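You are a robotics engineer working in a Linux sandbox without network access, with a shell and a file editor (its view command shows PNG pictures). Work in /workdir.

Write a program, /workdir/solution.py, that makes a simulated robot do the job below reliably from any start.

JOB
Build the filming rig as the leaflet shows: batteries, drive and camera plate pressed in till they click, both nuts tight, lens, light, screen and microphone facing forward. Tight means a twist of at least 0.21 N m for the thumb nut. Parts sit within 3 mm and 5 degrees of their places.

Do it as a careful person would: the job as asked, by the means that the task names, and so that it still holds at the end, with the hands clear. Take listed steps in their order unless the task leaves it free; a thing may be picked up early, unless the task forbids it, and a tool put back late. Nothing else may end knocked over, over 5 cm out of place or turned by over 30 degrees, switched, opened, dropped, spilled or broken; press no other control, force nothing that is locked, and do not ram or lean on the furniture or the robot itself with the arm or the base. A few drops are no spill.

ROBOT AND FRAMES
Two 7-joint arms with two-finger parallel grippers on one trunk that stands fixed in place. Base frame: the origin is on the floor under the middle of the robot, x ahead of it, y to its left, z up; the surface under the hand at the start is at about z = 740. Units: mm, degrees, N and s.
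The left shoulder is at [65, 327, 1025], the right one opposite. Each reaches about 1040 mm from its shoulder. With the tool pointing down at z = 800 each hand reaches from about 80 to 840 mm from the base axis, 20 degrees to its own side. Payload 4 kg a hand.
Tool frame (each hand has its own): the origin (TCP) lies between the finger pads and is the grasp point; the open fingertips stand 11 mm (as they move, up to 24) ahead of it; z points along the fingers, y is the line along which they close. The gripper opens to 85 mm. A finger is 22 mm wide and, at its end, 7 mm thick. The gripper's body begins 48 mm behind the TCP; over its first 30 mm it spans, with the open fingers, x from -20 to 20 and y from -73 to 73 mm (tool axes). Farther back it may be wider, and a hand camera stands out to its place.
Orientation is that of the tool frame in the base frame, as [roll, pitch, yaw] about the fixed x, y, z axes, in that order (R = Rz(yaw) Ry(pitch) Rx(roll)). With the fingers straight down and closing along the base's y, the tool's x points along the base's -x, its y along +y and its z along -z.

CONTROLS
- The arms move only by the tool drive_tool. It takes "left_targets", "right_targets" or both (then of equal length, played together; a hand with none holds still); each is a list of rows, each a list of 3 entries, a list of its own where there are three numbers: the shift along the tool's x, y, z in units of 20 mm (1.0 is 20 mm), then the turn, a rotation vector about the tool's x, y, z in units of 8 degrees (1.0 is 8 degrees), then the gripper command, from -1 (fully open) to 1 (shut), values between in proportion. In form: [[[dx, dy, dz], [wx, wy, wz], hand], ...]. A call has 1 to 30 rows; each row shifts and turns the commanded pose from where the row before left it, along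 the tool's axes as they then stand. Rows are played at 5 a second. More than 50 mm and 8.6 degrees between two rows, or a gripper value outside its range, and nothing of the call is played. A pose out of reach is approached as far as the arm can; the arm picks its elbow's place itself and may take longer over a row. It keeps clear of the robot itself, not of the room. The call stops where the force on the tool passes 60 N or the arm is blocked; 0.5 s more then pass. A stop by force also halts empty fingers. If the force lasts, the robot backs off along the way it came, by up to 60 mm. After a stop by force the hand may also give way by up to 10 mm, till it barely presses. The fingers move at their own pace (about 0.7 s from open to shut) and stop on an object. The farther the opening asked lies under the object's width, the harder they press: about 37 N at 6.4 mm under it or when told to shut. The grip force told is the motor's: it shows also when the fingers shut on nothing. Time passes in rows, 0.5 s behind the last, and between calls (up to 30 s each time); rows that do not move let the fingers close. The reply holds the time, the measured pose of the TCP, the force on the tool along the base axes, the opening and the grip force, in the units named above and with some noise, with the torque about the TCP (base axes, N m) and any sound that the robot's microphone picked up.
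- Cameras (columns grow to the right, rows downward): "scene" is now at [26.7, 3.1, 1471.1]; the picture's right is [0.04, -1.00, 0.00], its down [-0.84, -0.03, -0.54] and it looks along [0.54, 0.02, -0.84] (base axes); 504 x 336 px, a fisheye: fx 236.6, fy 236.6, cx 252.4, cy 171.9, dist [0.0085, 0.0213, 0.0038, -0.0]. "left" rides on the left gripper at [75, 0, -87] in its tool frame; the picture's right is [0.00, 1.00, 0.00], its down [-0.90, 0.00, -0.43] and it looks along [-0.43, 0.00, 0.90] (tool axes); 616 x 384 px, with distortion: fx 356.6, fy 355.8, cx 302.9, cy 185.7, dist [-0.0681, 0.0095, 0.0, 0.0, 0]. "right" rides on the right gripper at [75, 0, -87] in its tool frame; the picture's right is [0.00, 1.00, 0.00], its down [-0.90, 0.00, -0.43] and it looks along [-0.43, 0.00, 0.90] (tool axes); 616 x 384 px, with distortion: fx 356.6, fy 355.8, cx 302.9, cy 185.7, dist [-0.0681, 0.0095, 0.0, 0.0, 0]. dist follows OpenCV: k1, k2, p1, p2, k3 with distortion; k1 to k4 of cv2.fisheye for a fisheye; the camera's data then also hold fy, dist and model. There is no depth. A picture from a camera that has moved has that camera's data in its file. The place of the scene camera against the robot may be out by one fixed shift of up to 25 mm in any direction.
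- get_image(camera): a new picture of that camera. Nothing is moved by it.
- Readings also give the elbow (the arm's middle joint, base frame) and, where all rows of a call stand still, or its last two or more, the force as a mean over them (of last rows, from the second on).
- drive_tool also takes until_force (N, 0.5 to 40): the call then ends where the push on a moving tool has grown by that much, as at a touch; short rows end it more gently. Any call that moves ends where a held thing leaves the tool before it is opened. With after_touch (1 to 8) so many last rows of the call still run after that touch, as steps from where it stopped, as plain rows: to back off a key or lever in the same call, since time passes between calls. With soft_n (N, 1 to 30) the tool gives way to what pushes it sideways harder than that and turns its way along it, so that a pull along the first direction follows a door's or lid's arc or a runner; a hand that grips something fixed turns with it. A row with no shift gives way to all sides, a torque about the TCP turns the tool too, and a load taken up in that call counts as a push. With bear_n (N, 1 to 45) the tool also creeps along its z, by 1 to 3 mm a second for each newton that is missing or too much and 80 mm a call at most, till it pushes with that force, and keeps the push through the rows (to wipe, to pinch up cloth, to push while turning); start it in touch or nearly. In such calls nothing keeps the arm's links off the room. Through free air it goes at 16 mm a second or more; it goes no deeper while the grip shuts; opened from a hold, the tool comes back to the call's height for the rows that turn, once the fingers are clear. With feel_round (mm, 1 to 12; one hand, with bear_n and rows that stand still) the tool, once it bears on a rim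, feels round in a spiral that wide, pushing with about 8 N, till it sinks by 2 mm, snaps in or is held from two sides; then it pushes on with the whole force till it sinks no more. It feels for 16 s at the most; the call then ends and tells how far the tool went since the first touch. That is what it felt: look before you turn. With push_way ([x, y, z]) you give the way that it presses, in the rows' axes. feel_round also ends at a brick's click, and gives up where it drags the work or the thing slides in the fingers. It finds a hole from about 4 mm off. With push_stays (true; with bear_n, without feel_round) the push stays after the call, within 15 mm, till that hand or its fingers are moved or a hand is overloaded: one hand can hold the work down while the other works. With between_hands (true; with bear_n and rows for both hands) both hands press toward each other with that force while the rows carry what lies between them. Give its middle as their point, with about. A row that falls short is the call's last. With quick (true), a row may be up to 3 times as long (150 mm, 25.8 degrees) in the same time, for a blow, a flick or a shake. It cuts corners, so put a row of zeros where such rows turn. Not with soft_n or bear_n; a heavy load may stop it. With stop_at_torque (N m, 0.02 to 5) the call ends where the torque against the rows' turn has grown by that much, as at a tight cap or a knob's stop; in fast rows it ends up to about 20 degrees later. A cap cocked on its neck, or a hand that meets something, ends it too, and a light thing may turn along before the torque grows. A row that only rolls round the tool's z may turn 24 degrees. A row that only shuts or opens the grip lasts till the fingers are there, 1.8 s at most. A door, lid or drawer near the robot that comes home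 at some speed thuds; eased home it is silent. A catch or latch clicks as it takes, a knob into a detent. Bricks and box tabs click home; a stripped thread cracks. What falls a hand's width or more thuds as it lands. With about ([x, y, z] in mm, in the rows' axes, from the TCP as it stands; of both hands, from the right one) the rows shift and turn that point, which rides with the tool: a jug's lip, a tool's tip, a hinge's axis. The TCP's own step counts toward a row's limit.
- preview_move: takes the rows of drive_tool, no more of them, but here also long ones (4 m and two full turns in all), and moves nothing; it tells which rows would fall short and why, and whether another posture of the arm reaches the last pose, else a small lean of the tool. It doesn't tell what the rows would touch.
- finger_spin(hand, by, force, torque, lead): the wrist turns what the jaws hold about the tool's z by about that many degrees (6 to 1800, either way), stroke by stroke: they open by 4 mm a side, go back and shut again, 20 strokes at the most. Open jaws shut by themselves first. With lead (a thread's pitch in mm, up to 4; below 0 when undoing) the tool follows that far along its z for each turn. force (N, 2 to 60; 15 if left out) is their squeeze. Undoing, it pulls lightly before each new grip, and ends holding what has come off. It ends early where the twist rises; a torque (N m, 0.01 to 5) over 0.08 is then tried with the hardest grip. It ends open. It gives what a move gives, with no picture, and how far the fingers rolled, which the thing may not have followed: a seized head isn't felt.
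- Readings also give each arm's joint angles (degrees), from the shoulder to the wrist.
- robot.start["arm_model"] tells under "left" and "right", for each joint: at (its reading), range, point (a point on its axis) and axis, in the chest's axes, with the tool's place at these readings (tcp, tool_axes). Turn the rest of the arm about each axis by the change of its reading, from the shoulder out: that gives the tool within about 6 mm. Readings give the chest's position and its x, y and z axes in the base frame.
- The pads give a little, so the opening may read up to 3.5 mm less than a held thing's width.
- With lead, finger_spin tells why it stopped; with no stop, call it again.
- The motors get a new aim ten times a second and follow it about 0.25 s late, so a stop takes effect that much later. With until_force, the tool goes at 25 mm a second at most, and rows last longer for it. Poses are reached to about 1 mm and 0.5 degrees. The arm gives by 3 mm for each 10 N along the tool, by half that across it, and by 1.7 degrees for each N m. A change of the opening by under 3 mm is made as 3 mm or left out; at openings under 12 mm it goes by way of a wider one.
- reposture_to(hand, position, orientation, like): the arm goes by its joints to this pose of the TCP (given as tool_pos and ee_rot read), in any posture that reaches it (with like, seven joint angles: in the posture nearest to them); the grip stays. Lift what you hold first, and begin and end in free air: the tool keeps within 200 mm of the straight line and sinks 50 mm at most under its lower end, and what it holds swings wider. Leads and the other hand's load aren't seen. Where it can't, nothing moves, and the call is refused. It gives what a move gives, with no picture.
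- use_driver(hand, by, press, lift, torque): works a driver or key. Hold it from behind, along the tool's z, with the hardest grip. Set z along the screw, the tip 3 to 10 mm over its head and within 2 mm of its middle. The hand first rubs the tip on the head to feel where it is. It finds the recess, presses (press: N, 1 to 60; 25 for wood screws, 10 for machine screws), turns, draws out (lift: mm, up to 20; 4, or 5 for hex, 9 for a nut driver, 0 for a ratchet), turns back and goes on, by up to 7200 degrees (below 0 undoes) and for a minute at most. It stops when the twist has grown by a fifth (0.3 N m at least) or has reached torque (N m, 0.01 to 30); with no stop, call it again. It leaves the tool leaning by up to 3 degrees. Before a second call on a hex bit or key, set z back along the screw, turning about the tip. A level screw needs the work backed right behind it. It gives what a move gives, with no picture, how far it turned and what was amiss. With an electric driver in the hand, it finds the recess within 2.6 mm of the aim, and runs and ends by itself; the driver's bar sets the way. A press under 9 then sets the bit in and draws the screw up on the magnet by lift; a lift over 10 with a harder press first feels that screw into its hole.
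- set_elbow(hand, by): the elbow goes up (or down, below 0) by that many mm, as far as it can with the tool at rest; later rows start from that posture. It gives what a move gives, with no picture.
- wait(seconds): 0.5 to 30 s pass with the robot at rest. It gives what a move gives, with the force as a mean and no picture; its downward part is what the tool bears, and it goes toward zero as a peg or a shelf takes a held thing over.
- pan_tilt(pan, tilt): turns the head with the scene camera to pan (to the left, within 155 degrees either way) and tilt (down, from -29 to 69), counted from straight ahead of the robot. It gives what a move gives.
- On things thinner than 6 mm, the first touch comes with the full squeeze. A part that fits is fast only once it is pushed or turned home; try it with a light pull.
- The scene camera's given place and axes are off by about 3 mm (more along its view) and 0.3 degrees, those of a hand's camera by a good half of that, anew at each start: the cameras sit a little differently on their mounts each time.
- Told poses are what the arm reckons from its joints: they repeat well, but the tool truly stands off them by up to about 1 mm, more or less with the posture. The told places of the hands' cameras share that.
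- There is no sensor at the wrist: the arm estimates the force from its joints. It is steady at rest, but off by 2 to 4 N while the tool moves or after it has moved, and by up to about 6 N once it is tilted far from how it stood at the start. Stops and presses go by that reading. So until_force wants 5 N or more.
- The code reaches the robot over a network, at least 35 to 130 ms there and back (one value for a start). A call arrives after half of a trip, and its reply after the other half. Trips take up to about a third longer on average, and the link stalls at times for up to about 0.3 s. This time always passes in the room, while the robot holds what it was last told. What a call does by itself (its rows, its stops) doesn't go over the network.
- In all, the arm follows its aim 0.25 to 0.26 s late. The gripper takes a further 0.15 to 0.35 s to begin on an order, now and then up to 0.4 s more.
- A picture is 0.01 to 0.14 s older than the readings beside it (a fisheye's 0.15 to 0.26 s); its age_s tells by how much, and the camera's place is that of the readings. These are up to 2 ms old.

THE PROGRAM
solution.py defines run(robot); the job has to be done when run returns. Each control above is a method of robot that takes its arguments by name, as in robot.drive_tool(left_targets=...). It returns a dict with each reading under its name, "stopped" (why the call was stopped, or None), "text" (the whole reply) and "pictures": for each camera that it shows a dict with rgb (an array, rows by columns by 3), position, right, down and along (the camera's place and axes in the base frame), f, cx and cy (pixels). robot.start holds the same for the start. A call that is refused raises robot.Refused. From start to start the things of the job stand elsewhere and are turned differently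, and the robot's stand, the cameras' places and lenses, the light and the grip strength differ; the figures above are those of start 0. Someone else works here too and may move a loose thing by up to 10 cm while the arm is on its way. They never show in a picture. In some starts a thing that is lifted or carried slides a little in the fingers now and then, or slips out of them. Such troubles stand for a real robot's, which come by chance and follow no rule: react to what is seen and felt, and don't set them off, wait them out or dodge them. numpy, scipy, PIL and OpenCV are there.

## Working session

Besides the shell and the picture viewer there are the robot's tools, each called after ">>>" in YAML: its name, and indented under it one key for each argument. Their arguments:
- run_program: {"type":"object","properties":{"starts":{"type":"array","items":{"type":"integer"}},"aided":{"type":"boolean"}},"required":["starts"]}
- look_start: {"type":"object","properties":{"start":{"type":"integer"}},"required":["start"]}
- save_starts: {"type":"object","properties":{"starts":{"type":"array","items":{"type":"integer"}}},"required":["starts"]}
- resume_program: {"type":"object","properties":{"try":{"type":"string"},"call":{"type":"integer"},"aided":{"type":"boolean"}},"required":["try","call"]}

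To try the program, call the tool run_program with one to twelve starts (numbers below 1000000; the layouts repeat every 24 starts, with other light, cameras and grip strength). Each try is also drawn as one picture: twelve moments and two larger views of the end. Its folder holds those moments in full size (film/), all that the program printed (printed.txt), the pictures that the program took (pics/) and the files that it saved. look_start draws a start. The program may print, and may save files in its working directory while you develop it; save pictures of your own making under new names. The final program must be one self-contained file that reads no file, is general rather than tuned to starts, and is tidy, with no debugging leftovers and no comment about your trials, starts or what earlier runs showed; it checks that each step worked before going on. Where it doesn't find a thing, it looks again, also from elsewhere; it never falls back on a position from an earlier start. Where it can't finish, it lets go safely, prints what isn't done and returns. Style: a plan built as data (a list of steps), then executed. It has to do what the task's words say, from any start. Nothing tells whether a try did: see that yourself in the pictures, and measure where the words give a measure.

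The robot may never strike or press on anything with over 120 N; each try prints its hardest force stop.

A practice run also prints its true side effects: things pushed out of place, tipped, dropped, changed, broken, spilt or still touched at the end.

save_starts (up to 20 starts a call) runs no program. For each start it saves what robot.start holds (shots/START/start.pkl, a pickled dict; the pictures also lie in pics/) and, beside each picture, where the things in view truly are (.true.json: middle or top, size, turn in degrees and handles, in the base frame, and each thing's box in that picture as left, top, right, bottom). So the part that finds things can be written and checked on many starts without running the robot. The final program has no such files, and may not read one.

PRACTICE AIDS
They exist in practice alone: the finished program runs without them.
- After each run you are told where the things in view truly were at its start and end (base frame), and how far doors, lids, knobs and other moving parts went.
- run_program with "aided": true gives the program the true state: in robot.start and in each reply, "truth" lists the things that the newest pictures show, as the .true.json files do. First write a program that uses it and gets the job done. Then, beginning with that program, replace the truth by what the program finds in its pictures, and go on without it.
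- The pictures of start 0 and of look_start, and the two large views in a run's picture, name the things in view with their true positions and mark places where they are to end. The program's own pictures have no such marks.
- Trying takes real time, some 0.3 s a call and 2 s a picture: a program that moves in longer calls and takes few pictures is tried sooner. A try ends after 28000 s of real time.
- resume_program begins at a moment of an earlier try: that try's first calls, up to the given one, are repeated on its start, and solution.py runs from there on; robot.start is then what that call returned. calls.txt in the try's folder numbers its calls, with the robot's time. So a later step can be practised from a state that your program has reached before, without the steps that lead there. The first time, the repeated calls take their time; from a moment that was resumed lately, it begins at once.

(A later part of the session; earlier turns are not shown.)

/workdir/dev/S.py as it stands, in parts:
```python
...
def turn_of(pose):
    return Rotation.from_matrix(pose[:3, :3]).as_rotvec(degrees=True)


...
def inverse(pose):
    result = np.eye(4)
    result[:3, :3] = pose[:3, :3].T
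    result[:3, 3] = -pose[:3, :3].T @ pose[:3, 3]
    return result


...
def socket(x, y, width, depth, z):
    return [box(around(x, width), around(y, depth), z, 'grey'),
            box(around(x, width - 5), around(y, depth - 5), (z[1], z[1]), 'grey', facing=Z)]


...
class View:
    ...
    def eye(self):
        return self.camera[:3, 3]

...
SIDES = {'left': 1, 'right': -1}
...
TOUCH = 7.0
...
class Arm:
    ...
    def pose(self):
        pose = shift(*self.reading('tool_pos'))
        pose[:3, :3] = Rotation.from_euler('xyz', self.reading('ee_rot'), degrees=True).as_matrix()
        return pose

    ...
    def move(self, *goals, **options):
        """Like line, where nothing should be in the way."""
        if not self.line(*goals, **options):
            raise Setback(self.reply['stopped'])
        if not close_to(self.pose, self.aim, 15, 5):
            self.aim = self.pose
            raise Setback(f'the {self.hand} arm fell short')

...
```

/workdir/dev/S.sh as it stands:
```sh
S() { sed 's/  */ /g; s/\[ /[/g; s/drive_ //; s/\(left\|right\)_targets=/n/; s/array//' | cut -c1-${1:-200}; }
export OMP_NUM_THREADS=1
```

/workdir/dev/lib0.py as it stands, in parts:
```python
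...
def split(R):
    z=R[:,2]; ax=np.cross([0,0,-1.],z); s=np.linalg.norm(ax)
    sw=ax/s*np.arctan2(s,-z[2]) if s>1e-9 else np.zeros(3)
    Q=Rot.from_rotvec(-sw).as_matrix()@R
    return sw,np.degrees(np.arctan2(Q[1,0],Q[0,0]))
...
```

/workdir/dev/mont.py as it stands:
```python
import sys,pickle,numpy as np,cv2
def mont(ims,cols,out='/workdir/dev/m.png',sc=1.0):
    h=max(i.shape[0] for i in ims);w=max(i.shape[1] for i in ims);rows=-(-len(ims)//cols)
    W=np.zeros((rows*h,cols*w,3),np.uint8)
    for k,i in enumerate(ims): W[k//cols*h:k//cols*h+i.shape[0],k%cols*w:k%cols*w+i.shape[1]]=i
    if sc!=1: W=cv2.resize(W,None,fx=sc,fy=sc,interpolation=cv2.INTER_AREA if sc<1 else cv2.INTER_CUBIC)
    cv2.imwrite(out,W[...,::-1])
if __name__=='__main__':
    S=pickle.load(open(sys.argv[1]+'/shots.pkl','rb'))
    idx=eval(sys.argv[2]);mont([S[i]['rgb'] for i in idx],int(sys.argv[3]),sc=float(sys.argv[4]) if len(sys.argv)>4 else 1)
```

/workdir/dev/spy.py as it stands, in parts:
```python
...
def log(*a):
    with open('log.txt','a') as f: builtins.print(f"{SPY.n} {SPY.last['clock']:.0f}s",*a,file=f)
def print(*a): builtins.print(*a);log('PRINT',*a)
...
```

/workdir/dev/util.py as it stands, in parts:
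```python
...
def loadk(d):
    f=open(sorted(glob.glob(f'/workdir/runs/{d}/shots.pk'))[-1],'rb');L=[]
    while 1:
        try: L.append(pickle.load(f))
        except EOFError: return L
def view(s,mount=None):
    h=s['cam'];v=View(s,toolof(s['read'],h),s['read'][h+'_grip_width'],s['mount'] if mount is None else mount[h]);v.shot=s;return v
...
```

>>> run_program:
  starts: [49,50,52,57,62,70]
  aided: true

```text
start 49: the program ran to its end; ended at 1607 s after 864 calls; force stops 0; side effects: rig nut1 on the floor; picture: runs/011_start49/film.png
truly, at the start (base frame, mm): rig base middle [493.0, -96.0, 814.0], turned -90.0 degrees; wooden grip middle [681.0, 38.0, 798.0], turned -113.0 degrees; wooden grip middle [656.0, -327.0, 798.0], turned 31.0 degrees; video camera middle [466.0, 369.0, 781.0], turned -146.0 degrees; top bar middle [353.0, -356.0, 756.0], turned -91.0 degrees; video light middle [602.0, -352.0, 784.0], turned 82.0 degrees; warm filter middle [594.0, 294.0, 779.0], turned 0.0 degrees; sound receiver middle [695.0, -77.0, 776.0], turned 160.0 degrees; microphone cradle middle [462.0, -341.0, 770.0], turned -54.0 degrees; microphone middle [542.0, -450.0, 761.0], turned -84.0 degrees; rig battery middle [593.0, 218.0, 761.0], turned 175.0 degrees; thumb nut middle [365.0, 96.0, 755.0], turned -16.0 degrees; rig battery middle [651.0, 139.0, 761.0], turned 94.0 degrees; thumb nut middle [453.0, -526.0, 755.0], turned 6.0 degrees; video drive middle [642.0, -186.0, 778.0], turned 0.0 degrees; camera plate middle [367.0, -4.0, 758.0], turned 116.0 degrees
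truly, at the end (base frame, mm): rig base middle [493.0, -97.0, 814.0], turned -91.0 degrees; wooden grip middle [472.0, -207.0, 814.0], turned -178.0 degrees; wooden grip middle [475.0, 13.0, 814.0], turned 0.0 degrees; video camera middle [455.0, -97.0, 814.0], turned -90.0 degrees; top bar middle [472.0, -96.0, 874.0], turned -91.0 degrees; video light middle [602.0, -353.0, 784.0], turned 82.0 degrees; warm filter middle [594.0, 294.0, 779.0], turned 0.0 degrees; sound receiver middle [695.0, -77.0, 776.0], turned 160.0 degrees; microphone cradle middle [462.0, -341.0, 770.0], turned -54.0 degrees; microphone middle [542.0, -450.0, 761.0], turned -84.0 degrees; rig battery middle [540.0, -2.0, 777.0], turned 89.0 degrees; thumb nut middle [474.0, 13.0, 879.0], turned 14.0 degrees; thumb nut middle [208.0, -164.0, 23.0], turned 166.0 degrees; video drive middle [542.0, -182.0, 794.0], turned -91.0 degrees
lay the top bar on: reposture_to was refused: it found no way there; nothing moved
lay the top bar on: the top bar lies where it cannot be gripped
lay the top bar on: reposture_to was refused: it found no way there; nothing moved
tighten the right thumb nut: the grip shut on nothing
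tighten the right thumb nut: no thumb nut is in sight
tighten the right thumb nut: no thumb nut is in sight
tighten the right thumb nut: no thumb nut is in sight
tighten the right thumb nut: no thumb nut is in sight
tighten the right thumb nut: no thumb nut is in sight
tighten the right thumb nut: no thumb nut is in sight
tighten the right thumb nut: no thumb nut is in sight
Not done: tighten the right thumb nut; stand the light in its shoe; stand the receiver in its shoe; stand the cradle in its shoe; slide the filter into the light; lay the microphone in its cradle

start 50: the program ran to its end; ended at 1902 s after 901 calls; force stops 0; side effects: none; picture: runs/011_start50/film.png
truly, at the start (base frame, mm): rig base middle [585.0, -140.0, 814.0], turned -90.0 degrees; wooden grip middle [631.0, 180.0, 798.0], turned 155.0 degrees; wooden grip middle [694.0, -467.0, 798.0], turned -77.0 degrees; video camera middle [508.0, 270.0, 784.0], turned -8.0 degrees; top bar middle [563.0, -586.0, 758.0], turned -16.0 degrees; video light middle [759.0, -358.0, 784.0], turned -159.0 degrees; warm filter middle [685.0, 250.0, 779.0], turned 0.0 degrees; sound receiver middle [678.0, 46.0, 776.0], turned 8.0 degrees; microphone cradle middle [530.0, -317.0, 770.0], turned -18.0 degrees; microphone middle [514.0, -434.0, 761.0], turned -52.0 degrees; rig battery middle [710.0, -12.0, 761.0], turned -7.0 degrees; thumb nut middle [448.0, 145.0, 753.0], turned -87.0 degrees; rig battery middle [760.0, -162.0, 761.0], turned 21.0 degrees; thumb nut middle [476.0, -266.0, 755.0], turned 168.0 degrees; video drive middle [735.0, -230.0, 778.0], turned 0.0 degrees; camera plate middle [608.0, 103.0, 758.0], turned -19.0 degrees
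truly, at the end (base frame, mm): rig base middle [586.0, -139.0, 814.0], turned -90.0 degrees; wooden grip middle [566.0, -249.0, 814.0], turned -165.0 degrees; wooden grip middle [566.0, -28.0, 814.0], turned -144.0 degrees; video camera middle [548.0, -138.0, 814.0], turned -90.0 degrees; top bar middle [566.0, -140.0, 874.0], turned 90.0 degrees; video light middle [566.0, -79.0, 908.0], turned -91.0 degrees; warm filter middle [559.0, -79.0, 929.0], turned 89.0 degrees; sound receiver middle [566.0, -139.0, 900.0], turned -90.0 degrees; microphone cradle middle [566.0, -199.0, 894.0], turned -90.0 degrees; microphone middle [567.0, -199.0, 912.0], turned -90.0 degrees; rig battery middle [632.0, -124.0, 777.0], turned 90.0 degrees; thumb nut middle [566.0, -249.0, 879.0], turned 20.0 degrees; rig battery middle [632.0, -44.0, 777.0], turned 90.0 degrees; thumb nut middle [566.0, -29.0, 879.0], turned 135.0 degrees; video drive middle [636.0, -224.0, 794.0], turned -90.0 degrees
press in the left battery: the battery does not come up
press in the camera plate: the right arm fell short
tighten the right thumb nut: stopped (right hand): the held thing left the tool; the commanded pose is now the measured one
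stand the cradle in its shoe: reposture_to was refused: it found no way there; nothing moved
stand the cradle in its shoe: reposture_to was refused: it found no way there; nothing moved

start 52: the program ran to its end; ended at 2929 s after 1200 calls; force stops 0; side effects: none; picture: runs/011_start52/film.png
truly, at the start (base frame, mm): rig base middle [535.0, -90.0, 814.0], turned -90.0 degrees; wooden grip middle [735.0, 210.0, 798.0], turned -94.0 degrees; wooden grip middle [718.0, -319.0, 798.0], turned 85.0 degrees; video camera middle [498.0, 250.0, 784.0], turned 6.0 degrees; top bar middle [508.0, -518.0, 762.0], turned -167.0 degrees; video light middle [706.0, -385.0, 784.0], turned -43.0 degrees; warm filter middle [635.0, 300.0, 779.0], turned 0.0 degrees; sound receiver middle [726.0, 73.0, 776.0], turned 84.0 degrees; microphone cradle middle [674.0, -246.0, 770.0], turned 136.0 degrees; microphone middle [458.0, -332.0, 761.0], turned 145.0 degrees; rig battery middle [671.0, 67.0, 761.0], turned -108.0 degrees; thumb nut middle [397.0, -47.0, 752.0], turned -39.0 degrees; rig battery middle [730.0, -132.0, 761.0], turned 163.0 degrees; thumb nut middle [422.0, -208.0, 755.0], turned 52.0 degrees; video drive middle [685.0, -180.0, 778.0], turned 0.0 degrees; camera plate middle [540.0, 145.0, 758.0], turned -131.0 degrees
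truly, at the end (base frame, mm): rig base middle [537.0, -89.0, 814.0], turned -90.0 degrees; wooden grip middle [517.0, -199.0, 814.0], turned 145.0 degrees; wooden grip middle [518.0, 21.0, 814.0], turned 164.0 degrees; video camera middle [499.0, -89.0, 815.0], turned -90.0 degrees; top bar middle [518.0, -88.0, 874.0], turned -90.0 degrees; video light middle [518.0, -28.0, 908.0], turned -89.0 degrees; warm filter middle [511.0, -27.0, 929.0], turned 91.0 degrees; sound receiver middle [518.0, -88.0, 900.0], turned -90.0 degrees; microphone cradle middle [518.0, -148.0, 894.0], turned -90.0 degrees; microphone middle [518.0, -148.0, 912.0], turned -90.0 degrees; rig battery middle [584.0, 6.0, 777.0], turned -90.0 degrees; thumb nut middle [517.0, -199.0, 879.0], turned 136.0 degrees; rig battery middle [583.0, -74.0, 777.0], turned 90.0 degrees; thumb nut middle [518.0, 21.0, 879.0], turned -138.0 degrees; video drive middle [587.0, -174.0, 794.0], turned -90.0 degrees
press in the left battery: the battery has not clicked
press in the right battery: the right arm fell short
slide the filter into the light: the filter is not where it was

start 57: the program ran to its end; ended at 940 s after 505 calls; force stops 0; side effects: rig plate on the floor; picture: runs/011_start57/film.png
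truly, at the start (base frame, mm): rig base middle [541.0, -98.0, 814.0], turned 78.0 degrees; wooden grip middle [783.0, 118.0, 798.0], turned -72.0 degrees; wooden grip middle [791.0, -306.0, 798.0], turned 16.0 degrees; video camera middle [531.0, 336.0, 784.0], turned 53.0 degrees; top bar middle [571.0, -455.0, 766.0], turned 10.0 degrees; video light middle [694.0, -300.0, 784.0], turned -114.0 degrees; warm filter middle [685.0, 300.0, 779.0], turned 0.0 degrees; sound receiver middle [732.0, -59.0, 776.0], turned -19.0 degrees; microphone cradle middle [563.0, -344.0, 770.0], turned 93.0 degrees; microphone middle [595.0, -390.0, 766.0], turned -90.0 degrees; rig battery middle [729.0, 132.0, 761.0], turned 95.0 degrees; thumb nut middle [445.0, 164.0, 752.0], turned -56.0 degrees; rig battery middle [642.0, 244.0, 761.0], turned -64.0 degrees; thumb nut middle [465.0, -332.0, 755.0], turned -108.0 degrees; video drive middle [735.0, -180.0, 778.0], turned 0.0 degrees; camera plate middle [608.0, 122.0, 758.0], turned -84.0 degrees
truly, at the end (base frame, mm): rig base middle [541.0, -98.0, 814.0], turned 79.0 degrees; wooden grip middle [783.0, 118.0, 798.0], turned -72.0 degrees; wooden grip middle [791.0, -306.0, 798.0], turned 16.0 degrees; video camera middle [531.0, 336.0, 784.0], turned 53.0 degrees; top bar middle [571.0, -455.0, 766.0], turned 10.0 degrees; video light middle [694.0, -300.0, 784.0], turned -114.0 degrees; warm filter middle [685.0, 300.0, 779.0], turned 0.0 degrees; sound receiver middle [732.0, -59.0, 776.0], turned -18.0 degrees; microphone cradle middle [563.0, -344.0, 770.0], turned 93.0 degrees; microphone middle [596.0, -390.0, 766.0], turned -90.0 degrees; rig battery middle [493.0, -104.0, 777.0], turned -101.0 degrees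; thumb nut middle [445.0, 164.0, 752.0], turned -56.0 degrees; rig battery middle [477.0, -182.0, 777.0], turned 78.0 degrees; thumb nut middle [465.0, -332.0, 755.0], turned -107.0 degrees; video drive middle [509.0, -5.0, 794.0], turned 79.0 degrees; camera plate middle [-247.0, -278.0, 19.0], turned -25.0 degrees
press in the camera plate: stopped (left hand): the held thing left the tool; the commanded pose is now the measured one
press in the camera plate: no camera plate is in sight
press in the camera plate: no camera plate is in sight
press in the camera plate: no camera plate is in sight
press in the camera plate: no camera plate is in sight
press in the camera plate: no camera plate is in sight
press in the camera plate: no camera plate is in sight
press in the camera plate: no camera plate is in sight
Not done: press in the camera plate; set the camera on its plate; slide the left grip on; slide the right grip on; lay the top bar on; tighten the left thumb nut; tighten the right thumb nut; stand the light in its shoe; stand the receiver in its shoe; stand the cradle in its shoe; slide the filter into the light; lay the microphone in its cradle

start 62: the program ran to its end; ended at 2520 s after 1071 calls; force stops 0; side effects: none; picture: runs/011_start62/film.png
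truly, at the start (base frame, mm): rig base middle [585.0, -90.0, 814.0], turned -90.0 degrees; wooden grip middle [756.0, 154.0, 798.0], turned -24.0 degrees; wooden grip middle [744.0, -263.0, 798.0], turned -33.0 degrees; video camera middle [558.0, 299.0, 784.0], turned 92.0 degrees; top bar middle [625.0, -475.0, 766.0], turned 0.0 degrees; video light middle [779.0, -415.0, 784.0], turned 28.0 degrees; warm filter middle [685.0, 300.0, 779.0], turned 0.0 degrees; sound receiver middle [633.0, 108.0, 776.0], turned -25.0 degrees; microphone cradle middle [472.0, -233.0, 770.0], turned 156.0 degrees; microphone middle [572.0, -343.0, 761.0], turned -89.0 degrees; rig battery middle [697.0, 235.0, 761.0], turned -96.0 degrees; thumb nut middle [528.0, 115.0, 755.0], turned 38.0 degrees; rig battery middle [770.0, -77.0, 761.0], turned 46.0 degrees; thumb nut middle [445.0, -351.0, 752.0], turned 179.0 degrees; video drive middle [735.0, -180.0, 778.0], turned 0.0 degrees; camera plate middle [460.0, 206.0, 758.0], turned 37.0 degrees
truly, at the end (base frame, mm): rig base middle [585.0, -89.0, 814.0], turned -90.0 degrees; wooden grip middle [566.0, -199.0, 814.0], turned -9.0 degrees; wooden grip middle [566.0, 21.0, 814.0], turned -165.0 degrees; video camera middle [547.0, -90.0, 814.0], turned -90.0 degrees; top bar middle [565.0, -88.0, 874.0], turned 90.0 degrees; video light middle [565.0, -28.0, 908.0], turned -90.0 degrees; warm filter middle [558.0, -28.0, 929.0], turned 90.0 degrees; sound receiver middle [565.0, -89.0, 900.0], turned -90.0 degrees; microphone cradle middle [565.0, -148.0, 894.0], turned -90.0 degrees; microphone middle [566.0, -148.0, 912.0], turned -90.0 degrees; rig battery middle [632.0, 6.0, 777.0], turned 90.0 degrees; thumb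 nut middle [566.0, 21.0, 879.0], turned -35.0 degrees; thumb nut middle [565.0, -199.0, 879.0], turned 88.0 degrees; video drive middle [635.0, -174.0, 794.0], turned -90.0 degrees
press in the drive: the right arm fell short
press in the camera plate: the right arm fell short
set the camera on its plate: the right arm fell short
lay the top bar on: the right arm fell short
tighten the right thumb nut: the fingers did not close on the thumb nut

start 70: the program ran to its end; ended at 1881 s after 868 calls; force stops 0; side effects: none; picture: runs/011_start70/film.png
truly, at the start (base frame, mm): rig base middle [485.0, 10.0, 814.0], turned -90.0 degrees; wooden grip middle [666.0, 355.0, 798.0], turned 127.0 degrees; wooden grip middle [579.0, -290.0, 798.0], turned -20.0 degrees; video camera middle [424.0, 435.0, 784.0], turned 138.0 degrees; top bar middle [525.0, -375.0, 766.0], turned 0.0 degrees; video light middle [667.0, -240.0, 784.0], turned 173.0 degrees; warm filter middle [585.0, 400.0, 779.0], turned 0.0 degrees; sound receiver middle [588.0, 290.0, 776.0], turned -179.0 degrees; microphone cradle middle [550.0, -451.0, 757.0], turned 174.0 degrees; microphone middle [484.0, -226.0, 761.0], turned 138.0 degrees; rig battery middle [635.0, 167.0, 761.0], turned -27.0 degrees; thumb nut middle [346.0, -21.0, 752.0], turned 5.0 degrees; rig battery middle [605.0, 48.0, 761.0], turned 44.0 degrees; thumb nut middle [389.0, -167.0, 755.0], turned 30.0 degrees; video drive middle [635.0, -80.0, 778.0], turned 0.0 degrees; camera plate middle [460.0, 307.0, 758.0], turned 58.0 degrees
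truly, at the end (base frame, mm): rig base middle [485.0, 10.0, 814.0], turned -90.0 degrees; wooden grip middle [465.0, -100.0, 814.0], turned -163.0 degrees; wooden grip middle [465.0, 120.0, 814.0], turned -60.0 degrees; video camera middle [448.0, 10.0, 814.0], turned -90.0 degrees; top bar middle [466.0, 10.0, 874.0], turned 90.0 degrees; video light middle [465.0, 69.0, 908.0], turned -90.0 degrees; warm filter middle [458.0, 69.0, 929.0], turned -90.0 degrees; sound receiver middle [466.0, 10.0, 900.0], turned -89.0 degrees; microphone cradle middle [465.0, -51.0, 894.0], turned 90.0 degrees; microphone middle [484.0, -226.0, 761.0], turned 138.0 degrees; rig battery middle [531.0, 25.0, 777.0], turned 90.0 degrees; thumb nut middle [466.0, -100.0, 879.0], turned -99.0 degrees; rig battery middle [531.0, 105.0, 777.0], turned -89.0 degrees; thumb nut middle [465.0, 120.0, 879.0], turned -26.0 degrees; video drive middle [536.0, -75.0, 794.0], turned -90.0 degrees
lay the microphone in its cradle: the microphone lies where it cannot be gripped
lay the microphone in its cradle: the microphone lies where it cannot be gripped
lay the microphone in its cradle: the microphone lies where it cannot be gripped
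lay the microphone in its cradle: the microphone lies where it cannot be gripped
lay the microphone in its cradle: the microphone lies where it cannot be gripped
lay the microphone in its cradle: the microphone lies where it cannot be gripped
lay the microphone in its cradle: the microphone lies where it cannot be gripped
lay the microphone in its cradle: the microphone lies where it cannot be gripped
Not done: lay the microphone in its cradle
```

```bash
cd /workdir/runs && . ../dev/S.sh
cat >> ../dev/S.sh <<'E'
T() { awk -v a=$2 -v b=$3 '$1>=a && $1<=b' /workdir/runs/$1/text.txt | sed 's/stopped in row \([0-9]*\) ([a-z]* hand): the force on the tool changed.*/TOUCH\1/; s/; the commanded pose.*//' | S ${4:-170}; }
L() { grep -v ' shot ' /workdir/runs/$1/log.txt | awk -v a=$2 -v b=$3 '$1>=a && $1<=b' | S ${4:-140}; }
E
. ../dev/S.sh; grep -h PRINT 011_start{49,50,52,57,62}/log.txt | grep -v 'in sight' | cut -c1-90;  grep -c MEASURE 011_*/log.txt
```

```text
302 560s PRINT lay the top bar on: reposture_to was refused: it found no way there; nothin
344 613s PRINT lay the top bar on: the top bar lies where it cannot be gripped
389 686s PRINT lay the top bar on: reposture_to was refused: it found no way there; nothin
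556 1144s PRINT tighten the right thumb nut: the grip shut on nothing
859 1590s PRINT Not done: tighten the right thumb nut; stand the light in its shoe; stand 
81 193s PRINT press in the left battery: the battery does not come up
211 412s PRINT press in the camera plate: the right arm fell short
516 1103s PRINT tighten the right thumb nut: stopped (right hand): the held thing left the
727 1648s PRINT stand the cradle in its shoe: reposture_to was refused: it found no way th
771 1703s PRINT stand the cradle in its shoe: reposture_to was refused: it found no way th
139 335s PRINT press in the left battery: the battery has not clicked
251 576s PRINT press in the right battery: the right arm fell short
1032 2594s PRINT slide the filter into the light: the filter is not where it was
198 452s PRINT press in the camera plate: stopped (left hand): the held thing left the too
500 923s PRINT Not done: press in the camera plate; set the camera on its plate; slide the
157 366s PRINT press in the drive: the right arm fell short
238 527s PRINT press in the camera plate: the right arm fell short
318 668s PRINT set the camera on its plate: the right arm fell short
544 1118s PRINT lay the top bar on: the right arm fell short
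696 1603s PRINT tighten the right thumb nut: the fingers did not close on the thumb nut
011_start49/log.txt:2
011_start50/log.txt:3
011_start52/log.txt:31
011_start57/log.txt:4
011_start62/log.txt:19
011_start70/log.txt:1
```

```bash
cd /workdir/runs && . ../dev/S.sh; T 011_start57 184 200 150; L 011_start57 176 198; echo; T 011_start49 548 557 150; L 011_start49 538 556; echo; T 011_start50 512 517 150; L 011_start50 505 516
```

```text
184 410.6 take l n16 until_force=8.0 [607.6 122.8 779.7] [-179.9 -0.1 -84.5] F [0.3 0.4 0.7] w 54.0 [20 52 0 74 0 52 63] 2
185 412.7 take>set_opening l n2 [607.5 122.9 779.9] [-179.9 -0.1 -84.5] F [0.8 -0.1 0.8] w 38.0 [20 52 0 74 0 52 63] 4
186 413.5 take>look l n1 [607.5 122.9 779.9] [-179.9 -0.1 -84.5] F [0.9 -0.3 1.1] w 38.0 [20 52 0 74 0 52 63] 2
188 415.2 take l n5 until_force=20 [608. 123.2 800.7] [-179.9 -0.1 -84.5] F [-0.1 -0.2 -2.2] w 38.0 [20 51 0 73 0 55 63] 2
189 417.2 measure_grasp>climb l n7 [606.6 122.6 966. ] [-180. -0.1 -84.5] F [0.9 -0.7 -0.7] w 38.0 [19 41 -2 60 1 77 63] 2
190 423.2 measure_grasp>swing_to l repost [440.2 0.3 1139.7] [-180. -0.1 -0.1] F [1.6 -0.3 -1.4] w 38.0 [41 27 0 53 0 99 -40] 6
191 425.0 measure_grasp>set_opening r n2 [380.1 -520. 1199.8] [-179.9 0.2 -89.8] F [0.4 1.2 -1.6] w 85.3 [-28 8 3 68 0 102 -58] 2
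192 435.7 measure_grasp>swing_to r repost [439.6 -132.2 1113.3] [-178.7 -79.8 89. ] F [0.6 2.6 -1.1] w 85.3 [-16 26 -1 111 -71 92 139] 10
193 436.5 measure_grasp>look l n1 [440.3 0.3 1139.7] [-180. -0.1 -0.1] F [1. 1. -0.8] w 38.0 [41 27 0 53 0 99 -40] 1
195 437.4 measure_grasp>look r n1 [439.9 -132.5 1113.3] [-178.7 -79.8 89. ] F [0.5 2. -1.1] w 85.3 [-16 26 -1 111 -71 92 139] 1
197 448.2 measure_grasp>swing_to r repost [379.5 -520.7 1200.4] [-180. 0.1 -90.2] F [0.4 2.2 -1.4] w 85.3 [-27 8 4 68 0 102 -58] 9
198 452.1 insert>fly_over>swing_to l repost [493.1 -46.6 1083.3] [180. -0.2 -39. ] F [0.9 0.8 0.2] w 6.1 [41 38 0 44 0 96 -1] stopped (left hand): the
199 452.9 recover l n1 [493.2 -46.3 1082.5] [180. 0.1 -38.9] F [0.6 0.5 -0.1] w 0.0 [41 38 0 44 0 97 -1] heard: thud 1
200 454.3 recover>let_go>set_opening l n2 [493.2 -46.3 1082.5] [180. 0.1 -38.9] F [0.3 0.5 0.1] w 14.7 [41 38 0 44 0 97 -1] 1
182 406s judge camera plate 0.62 [607.6 122.8 758. ] 0 err [-0.4 0.8 0. ] yaw -0.4 tilt 0.0/0
182 406s judge camera plate 0.62 [607.6 122.8 758. ] 0 err [-0.4 0.8 0. ] yaw -0.4 tilt 0.0/0
182 406s judge camera plate 0.62 [607.6 122.8 758. ] 0 err [-0.4 0.8 0. ] yaw -0.4 tilt 0.0/0
182 406s judge camera plate 0.62 [607.6 122.8 758. ] 0 err [-0.4 0.8 -0. ] yaw -0.4 tilt 0.0/0
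197 448s MEASURE 0.6 0.6 [-0.3 0.4 -0.5] [-0.1 0. 0.1] err [-0.1 0.6 0.2] yaw -0.2 tilt 0.2/0
198 452s PRINT press in the camera plate: stopped (left hand): the held thing left the tool; the commanded pose is now the measured one

549 1114.4 insert>come_down r n3 [475.1 -206.8 927. ] [179.9 0.2 30.1] F [-0.2 2.5 0.4] w 28.8 [16 24 0 99 0 56 13] 1
550 1115.2 insert>check_approach>look>look r n1 [475. -207. 927.2] [179.9 0.2 30.1] F [-0.2 2.6 0.5] w 28.8 [16 24 0 99 0 56 13] 1
552 1116.4 insert>settle r n1 [474.6 -206.8 914.6] [179.9 0.2 30.1] F [-1.4 1.5 -1.6] w 28.8 [16 25 0 100 0 54 13] 1
553 1117.1 insert>settle r n1 [475.7 -206.3 915.5] [179.6 0.4 29.7] F [-2.4 0.2 -1.9] w 28.8 [16 25 0 100 0 55 12] 1
554 1117.9 insert>settle r n1 [475.3 -207.5 915.8] [179.7 0.3 29.7] F [-2.4 0.6 -1.1] w 28.8 [16 24 0 100 0 55 12] 1
555 1119.5 insert>lower r n7 until_force=7.0 [475.5 -207.2 909.2] [179.7 0.3 29.7] F [-2. 1.9 -0.2] w 28.8 [16 25 0 100 0 53 12] TOUCH5
556 1143.7 screw_down>spin r finger by=240 force=20 torque=0.32 lead=1.25 [475.6 -206.4 906.3] [179.9 0. -19.9] F [-0.2 0. 0.1] w 0.0 [31 26 21 101 -1
557 1144.5 recover r n1 [475.6 -206.4 906.3] [179.9 0. -19.9] F [-0.3 0.1 0.2] w 0.0 [31 26 21 101 -11 54 -25] 1
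538 1097s judge thumb nut 0.46 [453.7 -525.6 754.7] 6 err [0.7 0.4 -0.3] yaw 0.0 tilt 5.6/0
538 1097s judge thumb nut 0.46 [453.7 -525.6 754.7] 6 err [0.7 0.4 -0.3] yaw 0.0 tilt 5.7/0
538 1097s judge thumb nut 0.46 [453.7 -525.7 754.8] 5 err [0.7 0.3 -0.2] yaw 0.0 tilt 5.5/0
538 1097s judge thumb nut 0.46 [453.7 -525.7 754.7] 6 err [0.7 0.3 -0.3] yaw 0.0 tilt 5.5/0
548 1113s rig 0.63 [494.5 -96.8 747.9] -90.14 err [1.5 -0.8 0.2] yaw -0.1 tilt 0.0/0
548 1113s held 0.6 0.61 [-0.1 0.1 -8.7] [-0. 71.9 0. ] err [-1.1 -0.5 -0.2] yaw 0.0 tilt 0.2/6
551 1115s rig 0.65 [494.4 -96.8 747.9] -90.14 err [1.4 -0.8 0.2] yaw -0.1 tilt 0.0/0
551 1115s held 0.63 0.64 [0.1 -0.1 -10.1] [0. 67.5 -0. ] err [-1. -0.9 -0.9] yaw 0.0 tilt 0.1/6
555 1120s lower True [0.3 -0.4 9.2]
556 1144s PRINT tighten the right thumb nut: the grip shut on nothing

512 1096.2 take>look r n1 [440.2 146.9 770.5] [179.6 -27.4 0.3] F [-1.4 -3.7 -0.5] w 28.8 [67 51 7 88 36 33 -93] 1
514 1097.8 take r n5 until_force=20 [440. 146.9 791.4] [179.6 -27.4 0.3] F [0.7 -1.2 -0.1] w 28.8 [66 49 5 87 36 36 -92] 2
515 1099.8 insert>fly_over>climb r n7 [439.6 147.1 994.6] [179.6 -27.4 0.3] F [0.9 -2.3 0.1] w 28.8 [63 34 0 74 28 61 -75] 2
516 1103.3 insert>fly_over>swing_to r repost [520.9 12.2 976.9] [179.6 -19. 17.5] F [0.2 -4.5 1.9] w 0.0 [37 27 -4 86 13 49 -31] stopped (right hand):
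517 1104.1 recover r n1 [519.7 13.8 976.1] [179.7 -18.9 17.6] F [0.7 -2.1 1.2] w 0.0 [37 27 -4 86 13 49 -31] 1
508 1089s judge thumb nut 0.54 [449. 145.6 752.9] 27 err [1. -0.4 0.9] yaw 0.0 tilt 27.2/25
508 1089s judge thumb nut 0.54 [449. 145.6 752.8] 27 err [1. -0.4 0.8] yaw 0.0 tilt 27.2/25
508 1089s judge thumb nut 0.54 [449. 145.6 752.8] 27 err [1. -0.4 0.8] yaw 0.0 tilt 27.2/25
508 1089s judge thumb nut 0.54 [449. 145.6 752.9] 27 err [1. -0.4 0.9] yaw 0.0 tilt 27.2/25
516 1103s PRINT tighten the right thumb nut: stopped (right hand): the held thing left the tool; the commanded pose is now the measured one
```

```bash
cd /workdir/runs && . ../dev/S.sh; for r in 49 50 52 57 62 70; do echo == $r; awk '/STEP/{s=$NF"_"$(NF-1); if($6!="")s=$5"_"$6} /MEASURE/{print s,$0}' 011_start$r/log.txt | S | sed 's/ [0-9]*s MEASURE//; s/the_//' | python3 -c "
import sys,re
for l in sys.stdin:
    v=[[float(x) for x in g.split()] for g in re.findall(r'\[([^\]]*)\]',l)]
    if max(abs(x) for g in v for x in g)>1.9: print(l.strip())
"; done
```

```text
== 49
in_the 152 0.38 0.7 [-2.1 0.3 6.5] [0.1 3.3 0.1] err [0.9 0. 0.4] yaw -0.2 tilt 11.9/12
top 457 0.3 0.64 [2.4 0.6 0.1] [-0.3 -5.3 0. ] err [0.1 -0.2 1.5] yaw -0.0 tilt 5.6/6
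== 50
camera 313 0.37 0.46 [0.9 0.2 0.9] [-0.2 -2.6 -0.2] err [0.4 -0.8 -0.8] yaw -0.4 tilt 2.8/3
left 464 0.33 0.48 [1.1 0.1 -2.9] [-0. -1.6 0. ] err [1. 0. 1.2] yaw 0.0 tilt 1.4/0
== 52
in_the 206 0.3 0.43 [-1. -1.1 1.6] [-0. -3.6 0. ] err [0.4 0.2 -0.1] yaw 0.7 tilt 18.6/20
in_the 354 0.24 0.54 [1.7 -0.3 0.3] [0.1 4.1 0.1] err [0.6 0.6 1. ] yaw 0.0 tilt 2.6/2
left 477 0.16 0.42 [3.5 0. -0.9] [-0.2 -0.5 -0. ] err [1.7 0.4 1.1] yaw 0.0 tilt 0.5/0
left 643 0.46 0.48 [-0.9 0.1 -0.2] [-0. 4.1 -0. ] err [0.5 0.2 1.2] yaw 0.0 tilt 4.1/3
right 710 0.35 0.4 [-0.4 -0. -1.8] [0. 4.2 -0. ] err [1.5 0.6 2.2] yaw 0.0 tilt 4.2/4
light 775 0.29 0.45 [2. -1.3 -0. ] [-0.3 0. -0.1] err [0.4 0.5 1.7] yaw 0.1 tilt 0.6/1
microphone 1177 0.34 0.48 [3.1 -0.4 0.3] [0. -1.2 0. ] err [1.9 0.6 0.7] yaw -0.3 tilt 1.5/2
== 57
== 62
in_the 123 0.41 0.42 [-1.2 -0.1 1.2] [-0. -0.7 0.1] err [-2.8 0.3 -1.3] yaw 0.0 tilt 14.8/15
in_the 224 0.26 0.55 [3.7 0.4 -4. ] [0.1 0.3 -0.1] err [2.5 0. 4.9] yaw 0.2 tilt 1.3/1
left 427 0.37 0.38 [-0.5 0.1 -1.5] [-0.4 -0.3 0. ] err [0.4 -0.3 2.9] yaw 0.0 tilt 0.4/0
right 473 0.27 0.45 [-3.1 -0.2 2.2] [-0.2 1. -0. ] err [-1.7 -1.4 -0.5] yaw 0.0 tilt 14.0/14
right 786 0.36 0.48 [1.6 0.3 -2.8] [-0. 0.5 0. ] err [0.8 -0.2 2.4] yaw 0.0 tilt 0.2/1
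light 850 0.4 0.42 [0. 0.2 -0.7] [-0.1 -0.8 0.2] err [-0.8 -0.4 3.1] yaw -0.2 tilt 13.8/14
light 861 0.42 0.41 [0.1 0.1 -0.3] [-0.2 0. 0.1] err [-0.8 -0.2 2.8] yaw -0.5 tilt 13.8/14
== 70
cradle 510 0.27 0.5 [-2.2 1.4 5.2] [-0.3 -3.4 0.1] err [0.4 -1.2 0.6] yaw 0.5 tilt 49.0/50
```

```bash
cd /workdir/runs && . ../dev/S.sh; T 011_start50 77 81 140; echo;  T 011_start50 205 211 140; echo; T 011_start62 152 157 140;  T 011_start62 543 544 140; echo; T 011_start52 90 139 140 | grep -E 'lower|click_in' | grep -vE 'inspect|reach_over'; L 011_start52 88 139 | grep -v rig
```

```text
77 189.4 take>set_opening r n2 [757.3 -163.1 784.1] [-179.9 -14.9 21.6] F [-0.5 -1.2 -0.6] w 36.0 [11 59 -1 59 -1 46 10] 3
78 190.1 take>look r n1 [757.3 -163.2 784.1] [-179.9 -14.9 21.6] F [-0.2 -1.2 -1. ] w 36.0 [11 59 -1 59 -1 46 10] 2
80 191.8 take r n5 until_force=20 [757.3 -163. 805.8] [-180. -15. 21.6] F [0.5 -1.1 1.4] w 0.0 [11 58 -1 58 -1 48 9] stopped in row 5 (right
81 193.1 take>let_go>set_opening r n2 [757.3 -163. 805.7] [-180. -15. 21.6] F [-0.2 -0.6 1.5] w 14.9 [11 58 -1 58 -1 48 9] 1

205 403.0 insert>lower r n8 until_force=7.0 [635.6 -222.8 813. ] [-180. -14.9 -90.2] F [-1.1 -1.2 2.3] w 12.0 [16 53 -3 68 18 64 -117] TOUCH
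206 404.3 click_in>bear_down r n4 bear_n=22.0 [635.8 -222.7 812.8] [-180. -15. -90.2] F [-7.9 -2.9 22.8] w 12.0 [16 53 -3 67 18 64 -117] 4
207 405.5 click_in>bear_down r n3 until_force=7.0 [635.8 -222.6 812.7] [-180. -15.1 -90.2] F [-10.1 -3.4 29. ] w 12.0 [16 53 -3 67 18 64 -11
208 406.8 click_in>bear_down r n4 bear_n=44.0 [635.2 -222.6 809.6] [-179.9 -15.3 -90.2] F [-13.7 -4.3 41.1] w 12.0 [16 53 -3 68 18 64 -117] 
209 408.0 click_in>bear_down r n3 until_force=7.0 [635.6 -222.3 806. ] [-179.9 -15.3 -90.2] F [-13.4 -4.9 43.2] w 12.0 [16 54 -2 68 18 64 -1
210 410.2 click_in>let_go>set_opening r n2 [635.5 -222.3 806. ] [180. -15.3 -90.1] F [1.4 -1.4 3.7] w 20.9 [16 54 -2 68 18 63 -117] 4
211 412.5 take>use>park>climb r n7 [635.5 -223.4 944.1] [-179.9 -14.8 -90.2] F [-0.2 -0.8 2.2] w 20.9 [16 45 -2 58 16 80 -111] 1

152 358.6 click_in>press_top>bear_down r n3 until_force=7.0 [631.4 -77.3 814. ] [180. 0.1 44.7] F [-9.7 -4.6 22.6] w 0.0 [22 55 -1 61 1 63 1
153 360.0 click_in>press_top>bear_down r n4 bear_n=44.0 [631.5 -77.3 813.8] [179.9 0. 44.7] F [-18.4 -8.6 44.4] w 0.0 [23 55 -1 61 1 63 19] 
154 361.2 click_in>press_top>bear_down r n3 until_force=7.0 [631.6 -77.2 813.8] [179.9 0. 44.6] F [-20.6 -9.9 50.3] w 0.0 [23 55 -1 61 1 63 
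155 362.6 click_in>press_top>bear_down r n4 bear_n=44.0 [631.7 -77.1 813.8] [179.9 0. 44.6] F [-18.3 -8.7 44.6] w 0.0 [23 55 -1 61 1 63 19] 
156 363.8 click_in>press_top>bear_down r n3 until_force=7.0 [631.8 -77.1 813.8] [179.8 0. 44.6] F [-18.3 -9.3 48.4] w 0.0 [23 55 -1 61 1 63 
157 365.7 take>fly_over>climb r n5 [630.9 -75.3 928.3] [-179.8 0.2 45.1] F [-1.6 0.9 -0.6] w 0.0 [22 49 -2 52 1 78 20] 4
543 1116.6 let_rest>let_go>set_opening r n2 [565.1 -88. 880.5] [-180. 0.1 89.7] F [0.7 1.9 -0.3] w 44.9 [24 42 -1 75 1 62 63] 5
544 1118.2 let_rest>inspect r n5 [564.3 -87.8 925.3] [179.9 0. 89.7] F [-0.4 1.2 -2.5] w 44.9 [24 39 -2 72 1 68 63] 1

113 284.2 insert>lower r n6 until_force=7.0 [583.3 -12.1 807. ] [179.8 -14.3 90.1] F [0.1 -0.3 -2.3] w 35.9 [23 50 -2 76 -15 48 75] TOUCH6
114 285.6 insert>lower>bear_down r n4 bear_n=18 [583.7 -11.7 806.4] [179.1 -14.6 90.3] F [-5.2 -5.6 15.8] w 35.9 [23 50 -2 77 -15 46 75] 3
115 287.0 insert>lower>bear_down r n3 until_force=7.0 [583.2 -12.1 806.6] [179.7 -14.5 90.2] F [-0.7 0.2 -0.9] w 35.9 [23 50 -2 76 -15 47 75
116 288.3 click_in>bear_down r n4 bear_n=22.0 [583.6 -11.8 806.3] [179. -14.5 90.4] F [-8.7 -5.3 23.4] w 35.9 [23 50 -2 77 -14 46 75] 4
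117 289.5 click_in>bear_down r n3 until_force=7.0 [583.7 -11.6 806. ] [178.7 -14.6 90.5] F [-9. -5.7 25.1] w 35.9 [23 50 -2 77 -14 46 75] 4
118 290.9 click_in>bear_down r n4 bear_n=44.0 [583. -11.2 802.8] [178.3 -14.8 90.7] F [-15.3 -9. 40.7] w 36.7 [23 50 -3 78 -14 45 75] 4
119 292.0 click_in>bear_down r n3 until_force=7.0 [584.9 -10.2 800. ] [178.3 -15. 90.7] F [-14.6 -7.7 41.9] w 35.9 [23 50 -3 77 -15 44 75] 3
120 308.8 click_in>bear_down r n4 bear_n=44.0 feel_round=2 [584.8 -11.6 800.3] [179.3 -14.2 91.7] F [1.1 2.1 4.5] w 35.9 [22 51 -4 76 -12 47
121 309.9 click_in>bear_down r n3 until_force=7.0 [584.8 -11.2 800.2] [178.9 -14.1 90.6] F [0.5 1.9 8.3] w 35.9 [22 50 -4 76 -12 46 73] 3
122 311.7 click_in>let_go>set_opening r n2 [584.6 -11.5 800.2] [178.9 -14.1 90.5] F [0.7 0.9 -2.8] w 45.2 [22 50 -4 77 -12 46 73] 3
133 326.6 click_in>press_top r n8 until_force=7.0 [582.5 6. 819.6] [-179.9 0. 45. ] F [-1.6 -1.1 -1.3] w 0.0 [32 54 0 62 0 63 12] TOUCH8
134 327.9 click_in>press_top>bear_down r n4 bear_n=22.0 [584. 6.1 819.5] [179.8 -0.8 45. ] F [-8.4 -6.7 22.2] w 0.0 [32 53 0 63 0 61 12] 4
135 329.1 click_in>press_top>bear_down r n3 until_force=7.0 [585.4 5.8 819.8] [179.7 -1.1 44.9] F [-8.5 -7.4 25.9] w 0.0 [32 53 0 63 0 61 12
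136 330.4 click_in>press_top>bear_down r n4 bear_n=44.0 [585.9 5.8 819.8] [179.5 -1.7 44.9] F [-14.3 -12.4 43.4] w 0.0 [32 53 0 64 0 60 12] 
137 331.8 click_in>press_top>bear_down r n3 until_force=7.0 [587.6 6. 820.2] [179.5 -1.8 44.8] F [-2.6 -1.9 0.2] w 0.0 [32 53 0 64 0 60 12] 
138 333.2 click_in>press_top>bear_down r n4 bear_n=44.0 [589.2 6. 820. ] [179.1 -2.5 44.8] F [-14.1 -10.6 32.7] w 0.0 [32 53 0 65 0 59 12] 3
139 334.6 click_in>press_top>bear_down r n3 until_force=7.0 [589.3 6.1 820.4] [179.3 -1.9 44.7] F [-2. -2.7 0.5] w 0.0 [32 53 0 64 0 60 12] 
88 225s MEASURE 0.55 0.56 [0. -0.9 -0.8] [0.2 0. -0.2] err [0.7 0.5 -0.2] yaw 0.6 tilt 14.4/15
91 233s held 0.48 0.53 [-0.3 1. 0.2] [-0.1 0.3 0.3] err [-0.5 0.3 0.9] yaw -0.2 tilt 0.3/1
94 236s held 0.53 0.69 [-0.2 1.2 0.3] [-0.1 0.3 0.3] err [-0.4 0.4 0.7] yaw -0.2 tilt 0.3/1
103 269s MEASURE 0.54 0.54 [0. -0.3 0.3] [0.1 0.5 0.1] err [1.1 0.6 -0.2] yaw 0.5 tilt 13.7/15
106 276s held 0.48 0.47 [-0.1 1.1 -0.5] [-0.1 -0.2 0.4] err [-1.3 1.1 -0. ] yaw -0.2 tilt 0.3/1
109 280s held 0.51 0.64 [-0.4 1.7 -0.1] [-0.2 -0.1 0.4] err [-1. 0.8 0.4] yaw -0.2 tilt 0.3/1
115 287s lower True [0.6 0.1 6.7]
129 318s fit click_in>inspect battery 0.49 [0.8 0.8 0.1] [0.2 0.1 -0.9] err [-0.9 0.2 -2.7] yaw -0.9 tilt 0.3/12
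129 318s fit click_in>inspect battery 0.47 [1.2 -0.6 0.9] [0.7 0.2 -1.2] err [-0.4 0.4 -1.6] yaw -0.6 tilt 1.6/12
139 335s press_top 5.9 False
139 335s PRINT press in the left battery: the battery has not clicked
```

```bash
cd /workdir/dev && . ./S.sh
cat > t.py <<'E'
from util import *
S=loadk('011_start52');D=[]
for s in S:
    if s['cam']=='right':
        v=view(s);d=inverse(v.tool)@v.told;D.append(d)
D=[inverse(D[0])@d for d in D];print(np.std([d[:3,3] for d in D],axis=0),np.std([turn_of(d) for d in D],axis=0),np.ptp([d[:3,3] for d in D],axis=0),S[3]['right'],S[3]['position'])
E
python3 t.py; L 011_start49 138 146 | grep held; L 011_start49 443 450 | grep held;  L 011_start70 495 503 | grep held; L 011_start50 300 306 | grep held;  L 011_start50 450 457 | grep held; echo; L 011_start62 683 696 | uniq; T 011_start62 694 696 130; L 011_start52 1020 1032
```

```text
[0.79 0.64 0.37] [0.04 0.04 0.03] [2.58 2.64 1.62] [ 0. -1.  0.] [ 470.   181.1 1206.1]
140 295s held 0.67 0.68 [-1.3 -0.5 1.9] [-0. 0.7 -0. ] err [1.1 -1.8 4.1] yaw -0.2 tilt 0.1/1
143 297s held 0.62 0.67 [-1.6 -0.6 2.2] [-0. 0.7 -0.1] err [0.3 -1.4 3.6] yaw -0.2 tilt 0.1/1
449 774s held 0.55 0.76 [1.1 -0. 0.6] [-0. -5.6 -0. ] err [0.7 -0.4 9.2] yaw -0.1 tilt 0.2/6
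502 1268s held 0.46 0.58 [-2.6 0.6 4.7] [-0.4 -2.1 0.6] err [-0.5 -3.1 6.1] yaw 0.7 tilt 0.4/4
301 546s held 0.64 0.63 [-0.3 -0.6 -0.4] [-0.1 -0.2 -0.1] err [-0. -0.6 -1.4] yaw -0.0 tilt 0.2/1
304 549s held 0.46 0.68 [-0.3 -0.3 0.3] [-0.3 -3.2 -0.3] err [-1.1 -0.8 1.6] yaw -0.0 tilt 0.2/3
456 819s held 0.23 0.67 [-0.9 0.8 -2.3] [-0.1 0.8 -0. ] err [-0.2 0.6 -2.3] yaw 0.0 tilt 0.1/0

685 1586s plan thumb nut 1 13.6 right (29, 8.0, 0, 0, 1, 45) 0.8s
693 1597s judge thumb nut 0.44 [527.3 123.9 757. ] 2 err [-0.7 -0.1 2. ] yaw 0.0 tilt 1.6/0
693 1597s judge thumb nut 0.45 [527.3 123.8 756.9] 2 err [-0.7 -0.2 1.9] yaw 0.0 tilt 1.9/0
693 1597s judge thumb nut 0.45 [527.3 123.9 756.9] 2 err [-0.7 -0.1 1.9] yaw 0.0 tilt 1.8/0
693 1597s judge thumb nut 0.45 [527.3 123.9 757. ] 2 err [-0.7 -0.1 2. ] yaw 0.0 tilt 1.8/0
696 1603s PRINT tighten the right thumb nut: the fingers did not close on the thumb nut
694 1597.9 take>set_opening r n2 [528.1 123.6 844.7] [-180. -0.2 119.9] F [0.3 0.6 -0.4] w 44.9 [43 57 -2 51 2 71 75] 1
695 1601.5 take r n15 until_force=8.0 [526.5 124.1 779.4] [179. 1.5 119.9] F [0.2 0.9 0.1] w 44.9 [44 60 0 56 2 62 73] 4
696 1603.1 take>set_opening r n2 [526.6 124.2 779.4] [179. 1.5 119.9] F [0.4 0.8 0.3] w 0.0 [44 60 0 56 2 62 73] 1
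1022 2581s held 0.72 0.76 [-2.3 0.2 4.4] [-0.1 -4.8 0. ] err [0.4 0.5 0.5] yaw -0.3 tilt 0.2/0
1025 2587s plan filter 5 8.1 left (3, 0.0, 0, 0, 0, 19) 0.0s
1032 2594s judge filter 0.83 [636.6 300.2 778.9] 0 err [1.6 -0.8 -0.1] yaw 0.3 tilt 0.0/0
1032 2594s judge filter 0.82 [636.6 300.2 778.9] 0 err [1.6 -0.8 -0.1] yaw 0.3 tilt 0.0/0
1032 2594s judge filter 0.83 [636.6 300.2 778.9] 0 err [1.6 -0.8 -0.1] yaw 0.3 tilt 0.0/0
1032 2594s judge filter 0.82 [636.6 300.2 778.9] 0 err [1.6 -0.8 -0.1] yaw 0.3 tilt 0.0/0
1032 2594s PRINT slide the filter into the light: the filter is not where it was
```

```bash
cd /workdir/dev && . ./S.sh; cat > t.py <<'E'
from util import *
for run in ('011_start52','011_start62','010_start31','010_start24'):
  S=loadk(run)
  for h in SIDES:
    V=[view(s) for s in S if s['cam']==h]
    A=np.vstack([np.hstack([v.tool[:3,:3],np.eye(3)]) for v in V]);y=np.concatenate([v.told[:3,3]-v.tool[:3,3] for v in V])
    x=np.linalg.lstsq(A,y,rcond=None)[0];print(run,h,x,np.std(A@x-y).round(2),turn_of(inverse(V[0].tool)@V[0].told))
print([k for k in S[0] if k not in('rgb',)])
E
python3 t.py | S 300; grep -h -m2 mount ../runs/011_start{52,62}/log.txt ../runs/010_start{31,24}/log.txt | S; grep -h -m1 'seek drive' ../runs/011_start{52,62}/log.txt ../runs/010_start{31,24}/log.txt | S
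```

```text
011_start52 left [75.07 0.01 -87.28 0.75 0.29 -0.17] 0.16 [-20.03 -19.91 88.27]
011_start52 right [75.05 0.01 -87.3 0.9 0.54 0.69] 0.17 [-19.99 -19.97 88.26]
011_start62 left [75.08 -0.01 -87.27 -0.66 -0.24 -0.18] 0.16 [-19.93 -19.87 88.42]
011_start62 right [75.08 0. -87.35 -0.81 -0.41 0.5 ] 0.17 [-20.03 -20. 88.36]
010_start31 left [76.03 0. -86.79 0.72 0.14 -0.14] 0.18 [-19.97 -19.88 88.49]
010_start31 right [75.08 0. -87.28 0.91 0.35 0.61] 0.15 [-20.07 -20.13 88.44]
010_start24 left [75.08 0.02 -87.35 0.62 -0.47 -0.25] 0.16 [-19.98 -20.06 88.3 ]
010_start24 right [75.69 -0.01 -87.14 0.92 -0.55 0.5 ] 0.16 [-20.04 -19.88 88.37]
['position', 'right', 'down', 'along', 'f', 'cx', 'cy', 'fy', 'dist', 'model', 'age_s', 'truth', 'cam', 'tag', 'where', 'n', 'read', 'parts', 'mount', 'board']
53 103s mount right [-0.8 2.2 1.9] [-0.01, 0.14, 0.01]
64 140s mount left [-0.7 1.4 -0.4] [0.05, -0.04, -0.09]
53 101s mount right [-1.3 0.9 -1.1] [-0.03, 0.07, -0.09]
64 138s mount left [-0.7 2.5 0.2] [0.22, 0.12, -0.17]
53 106s mount right [-1.5 -1. -3.7] [-0.03, 0.11, -0.5]
64 144s mount left [-0.3 3. 1.1] [-0.18, 0.1, -0.17]
53 101s mount right [0.8 2.7 0.7] [-0.13, 0.04, -0.11]
64 138s mount left [0.7 -0.1 0.1] [-0.03, 0.08, 0.06]
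64 140s seek drive 0.38 (([685.2, -179.1, 780.3]), 1) err [0.2 0.9 2.3] yaw -0.3 tilt 0.8/0 1s
64 138s seek drive 0.41 (([734. , -179.6, 779.5]), 1) err [-1. 0.4 1.5] yaw -0.3 tilt 0.9/0 1s
64 144s seek drive 0.46 (([587.5, -79. , 777.3]), 0) err [2.5 1. -0.7] yaw -0.3 tilt 0.0/0 1s
64 138s seek drive 0.51 (([590.5, -54.6, 777.3]), 0) err [0.5 -0.6 -0.7] yaw -0.3 tilt 0.0/0 1s
```

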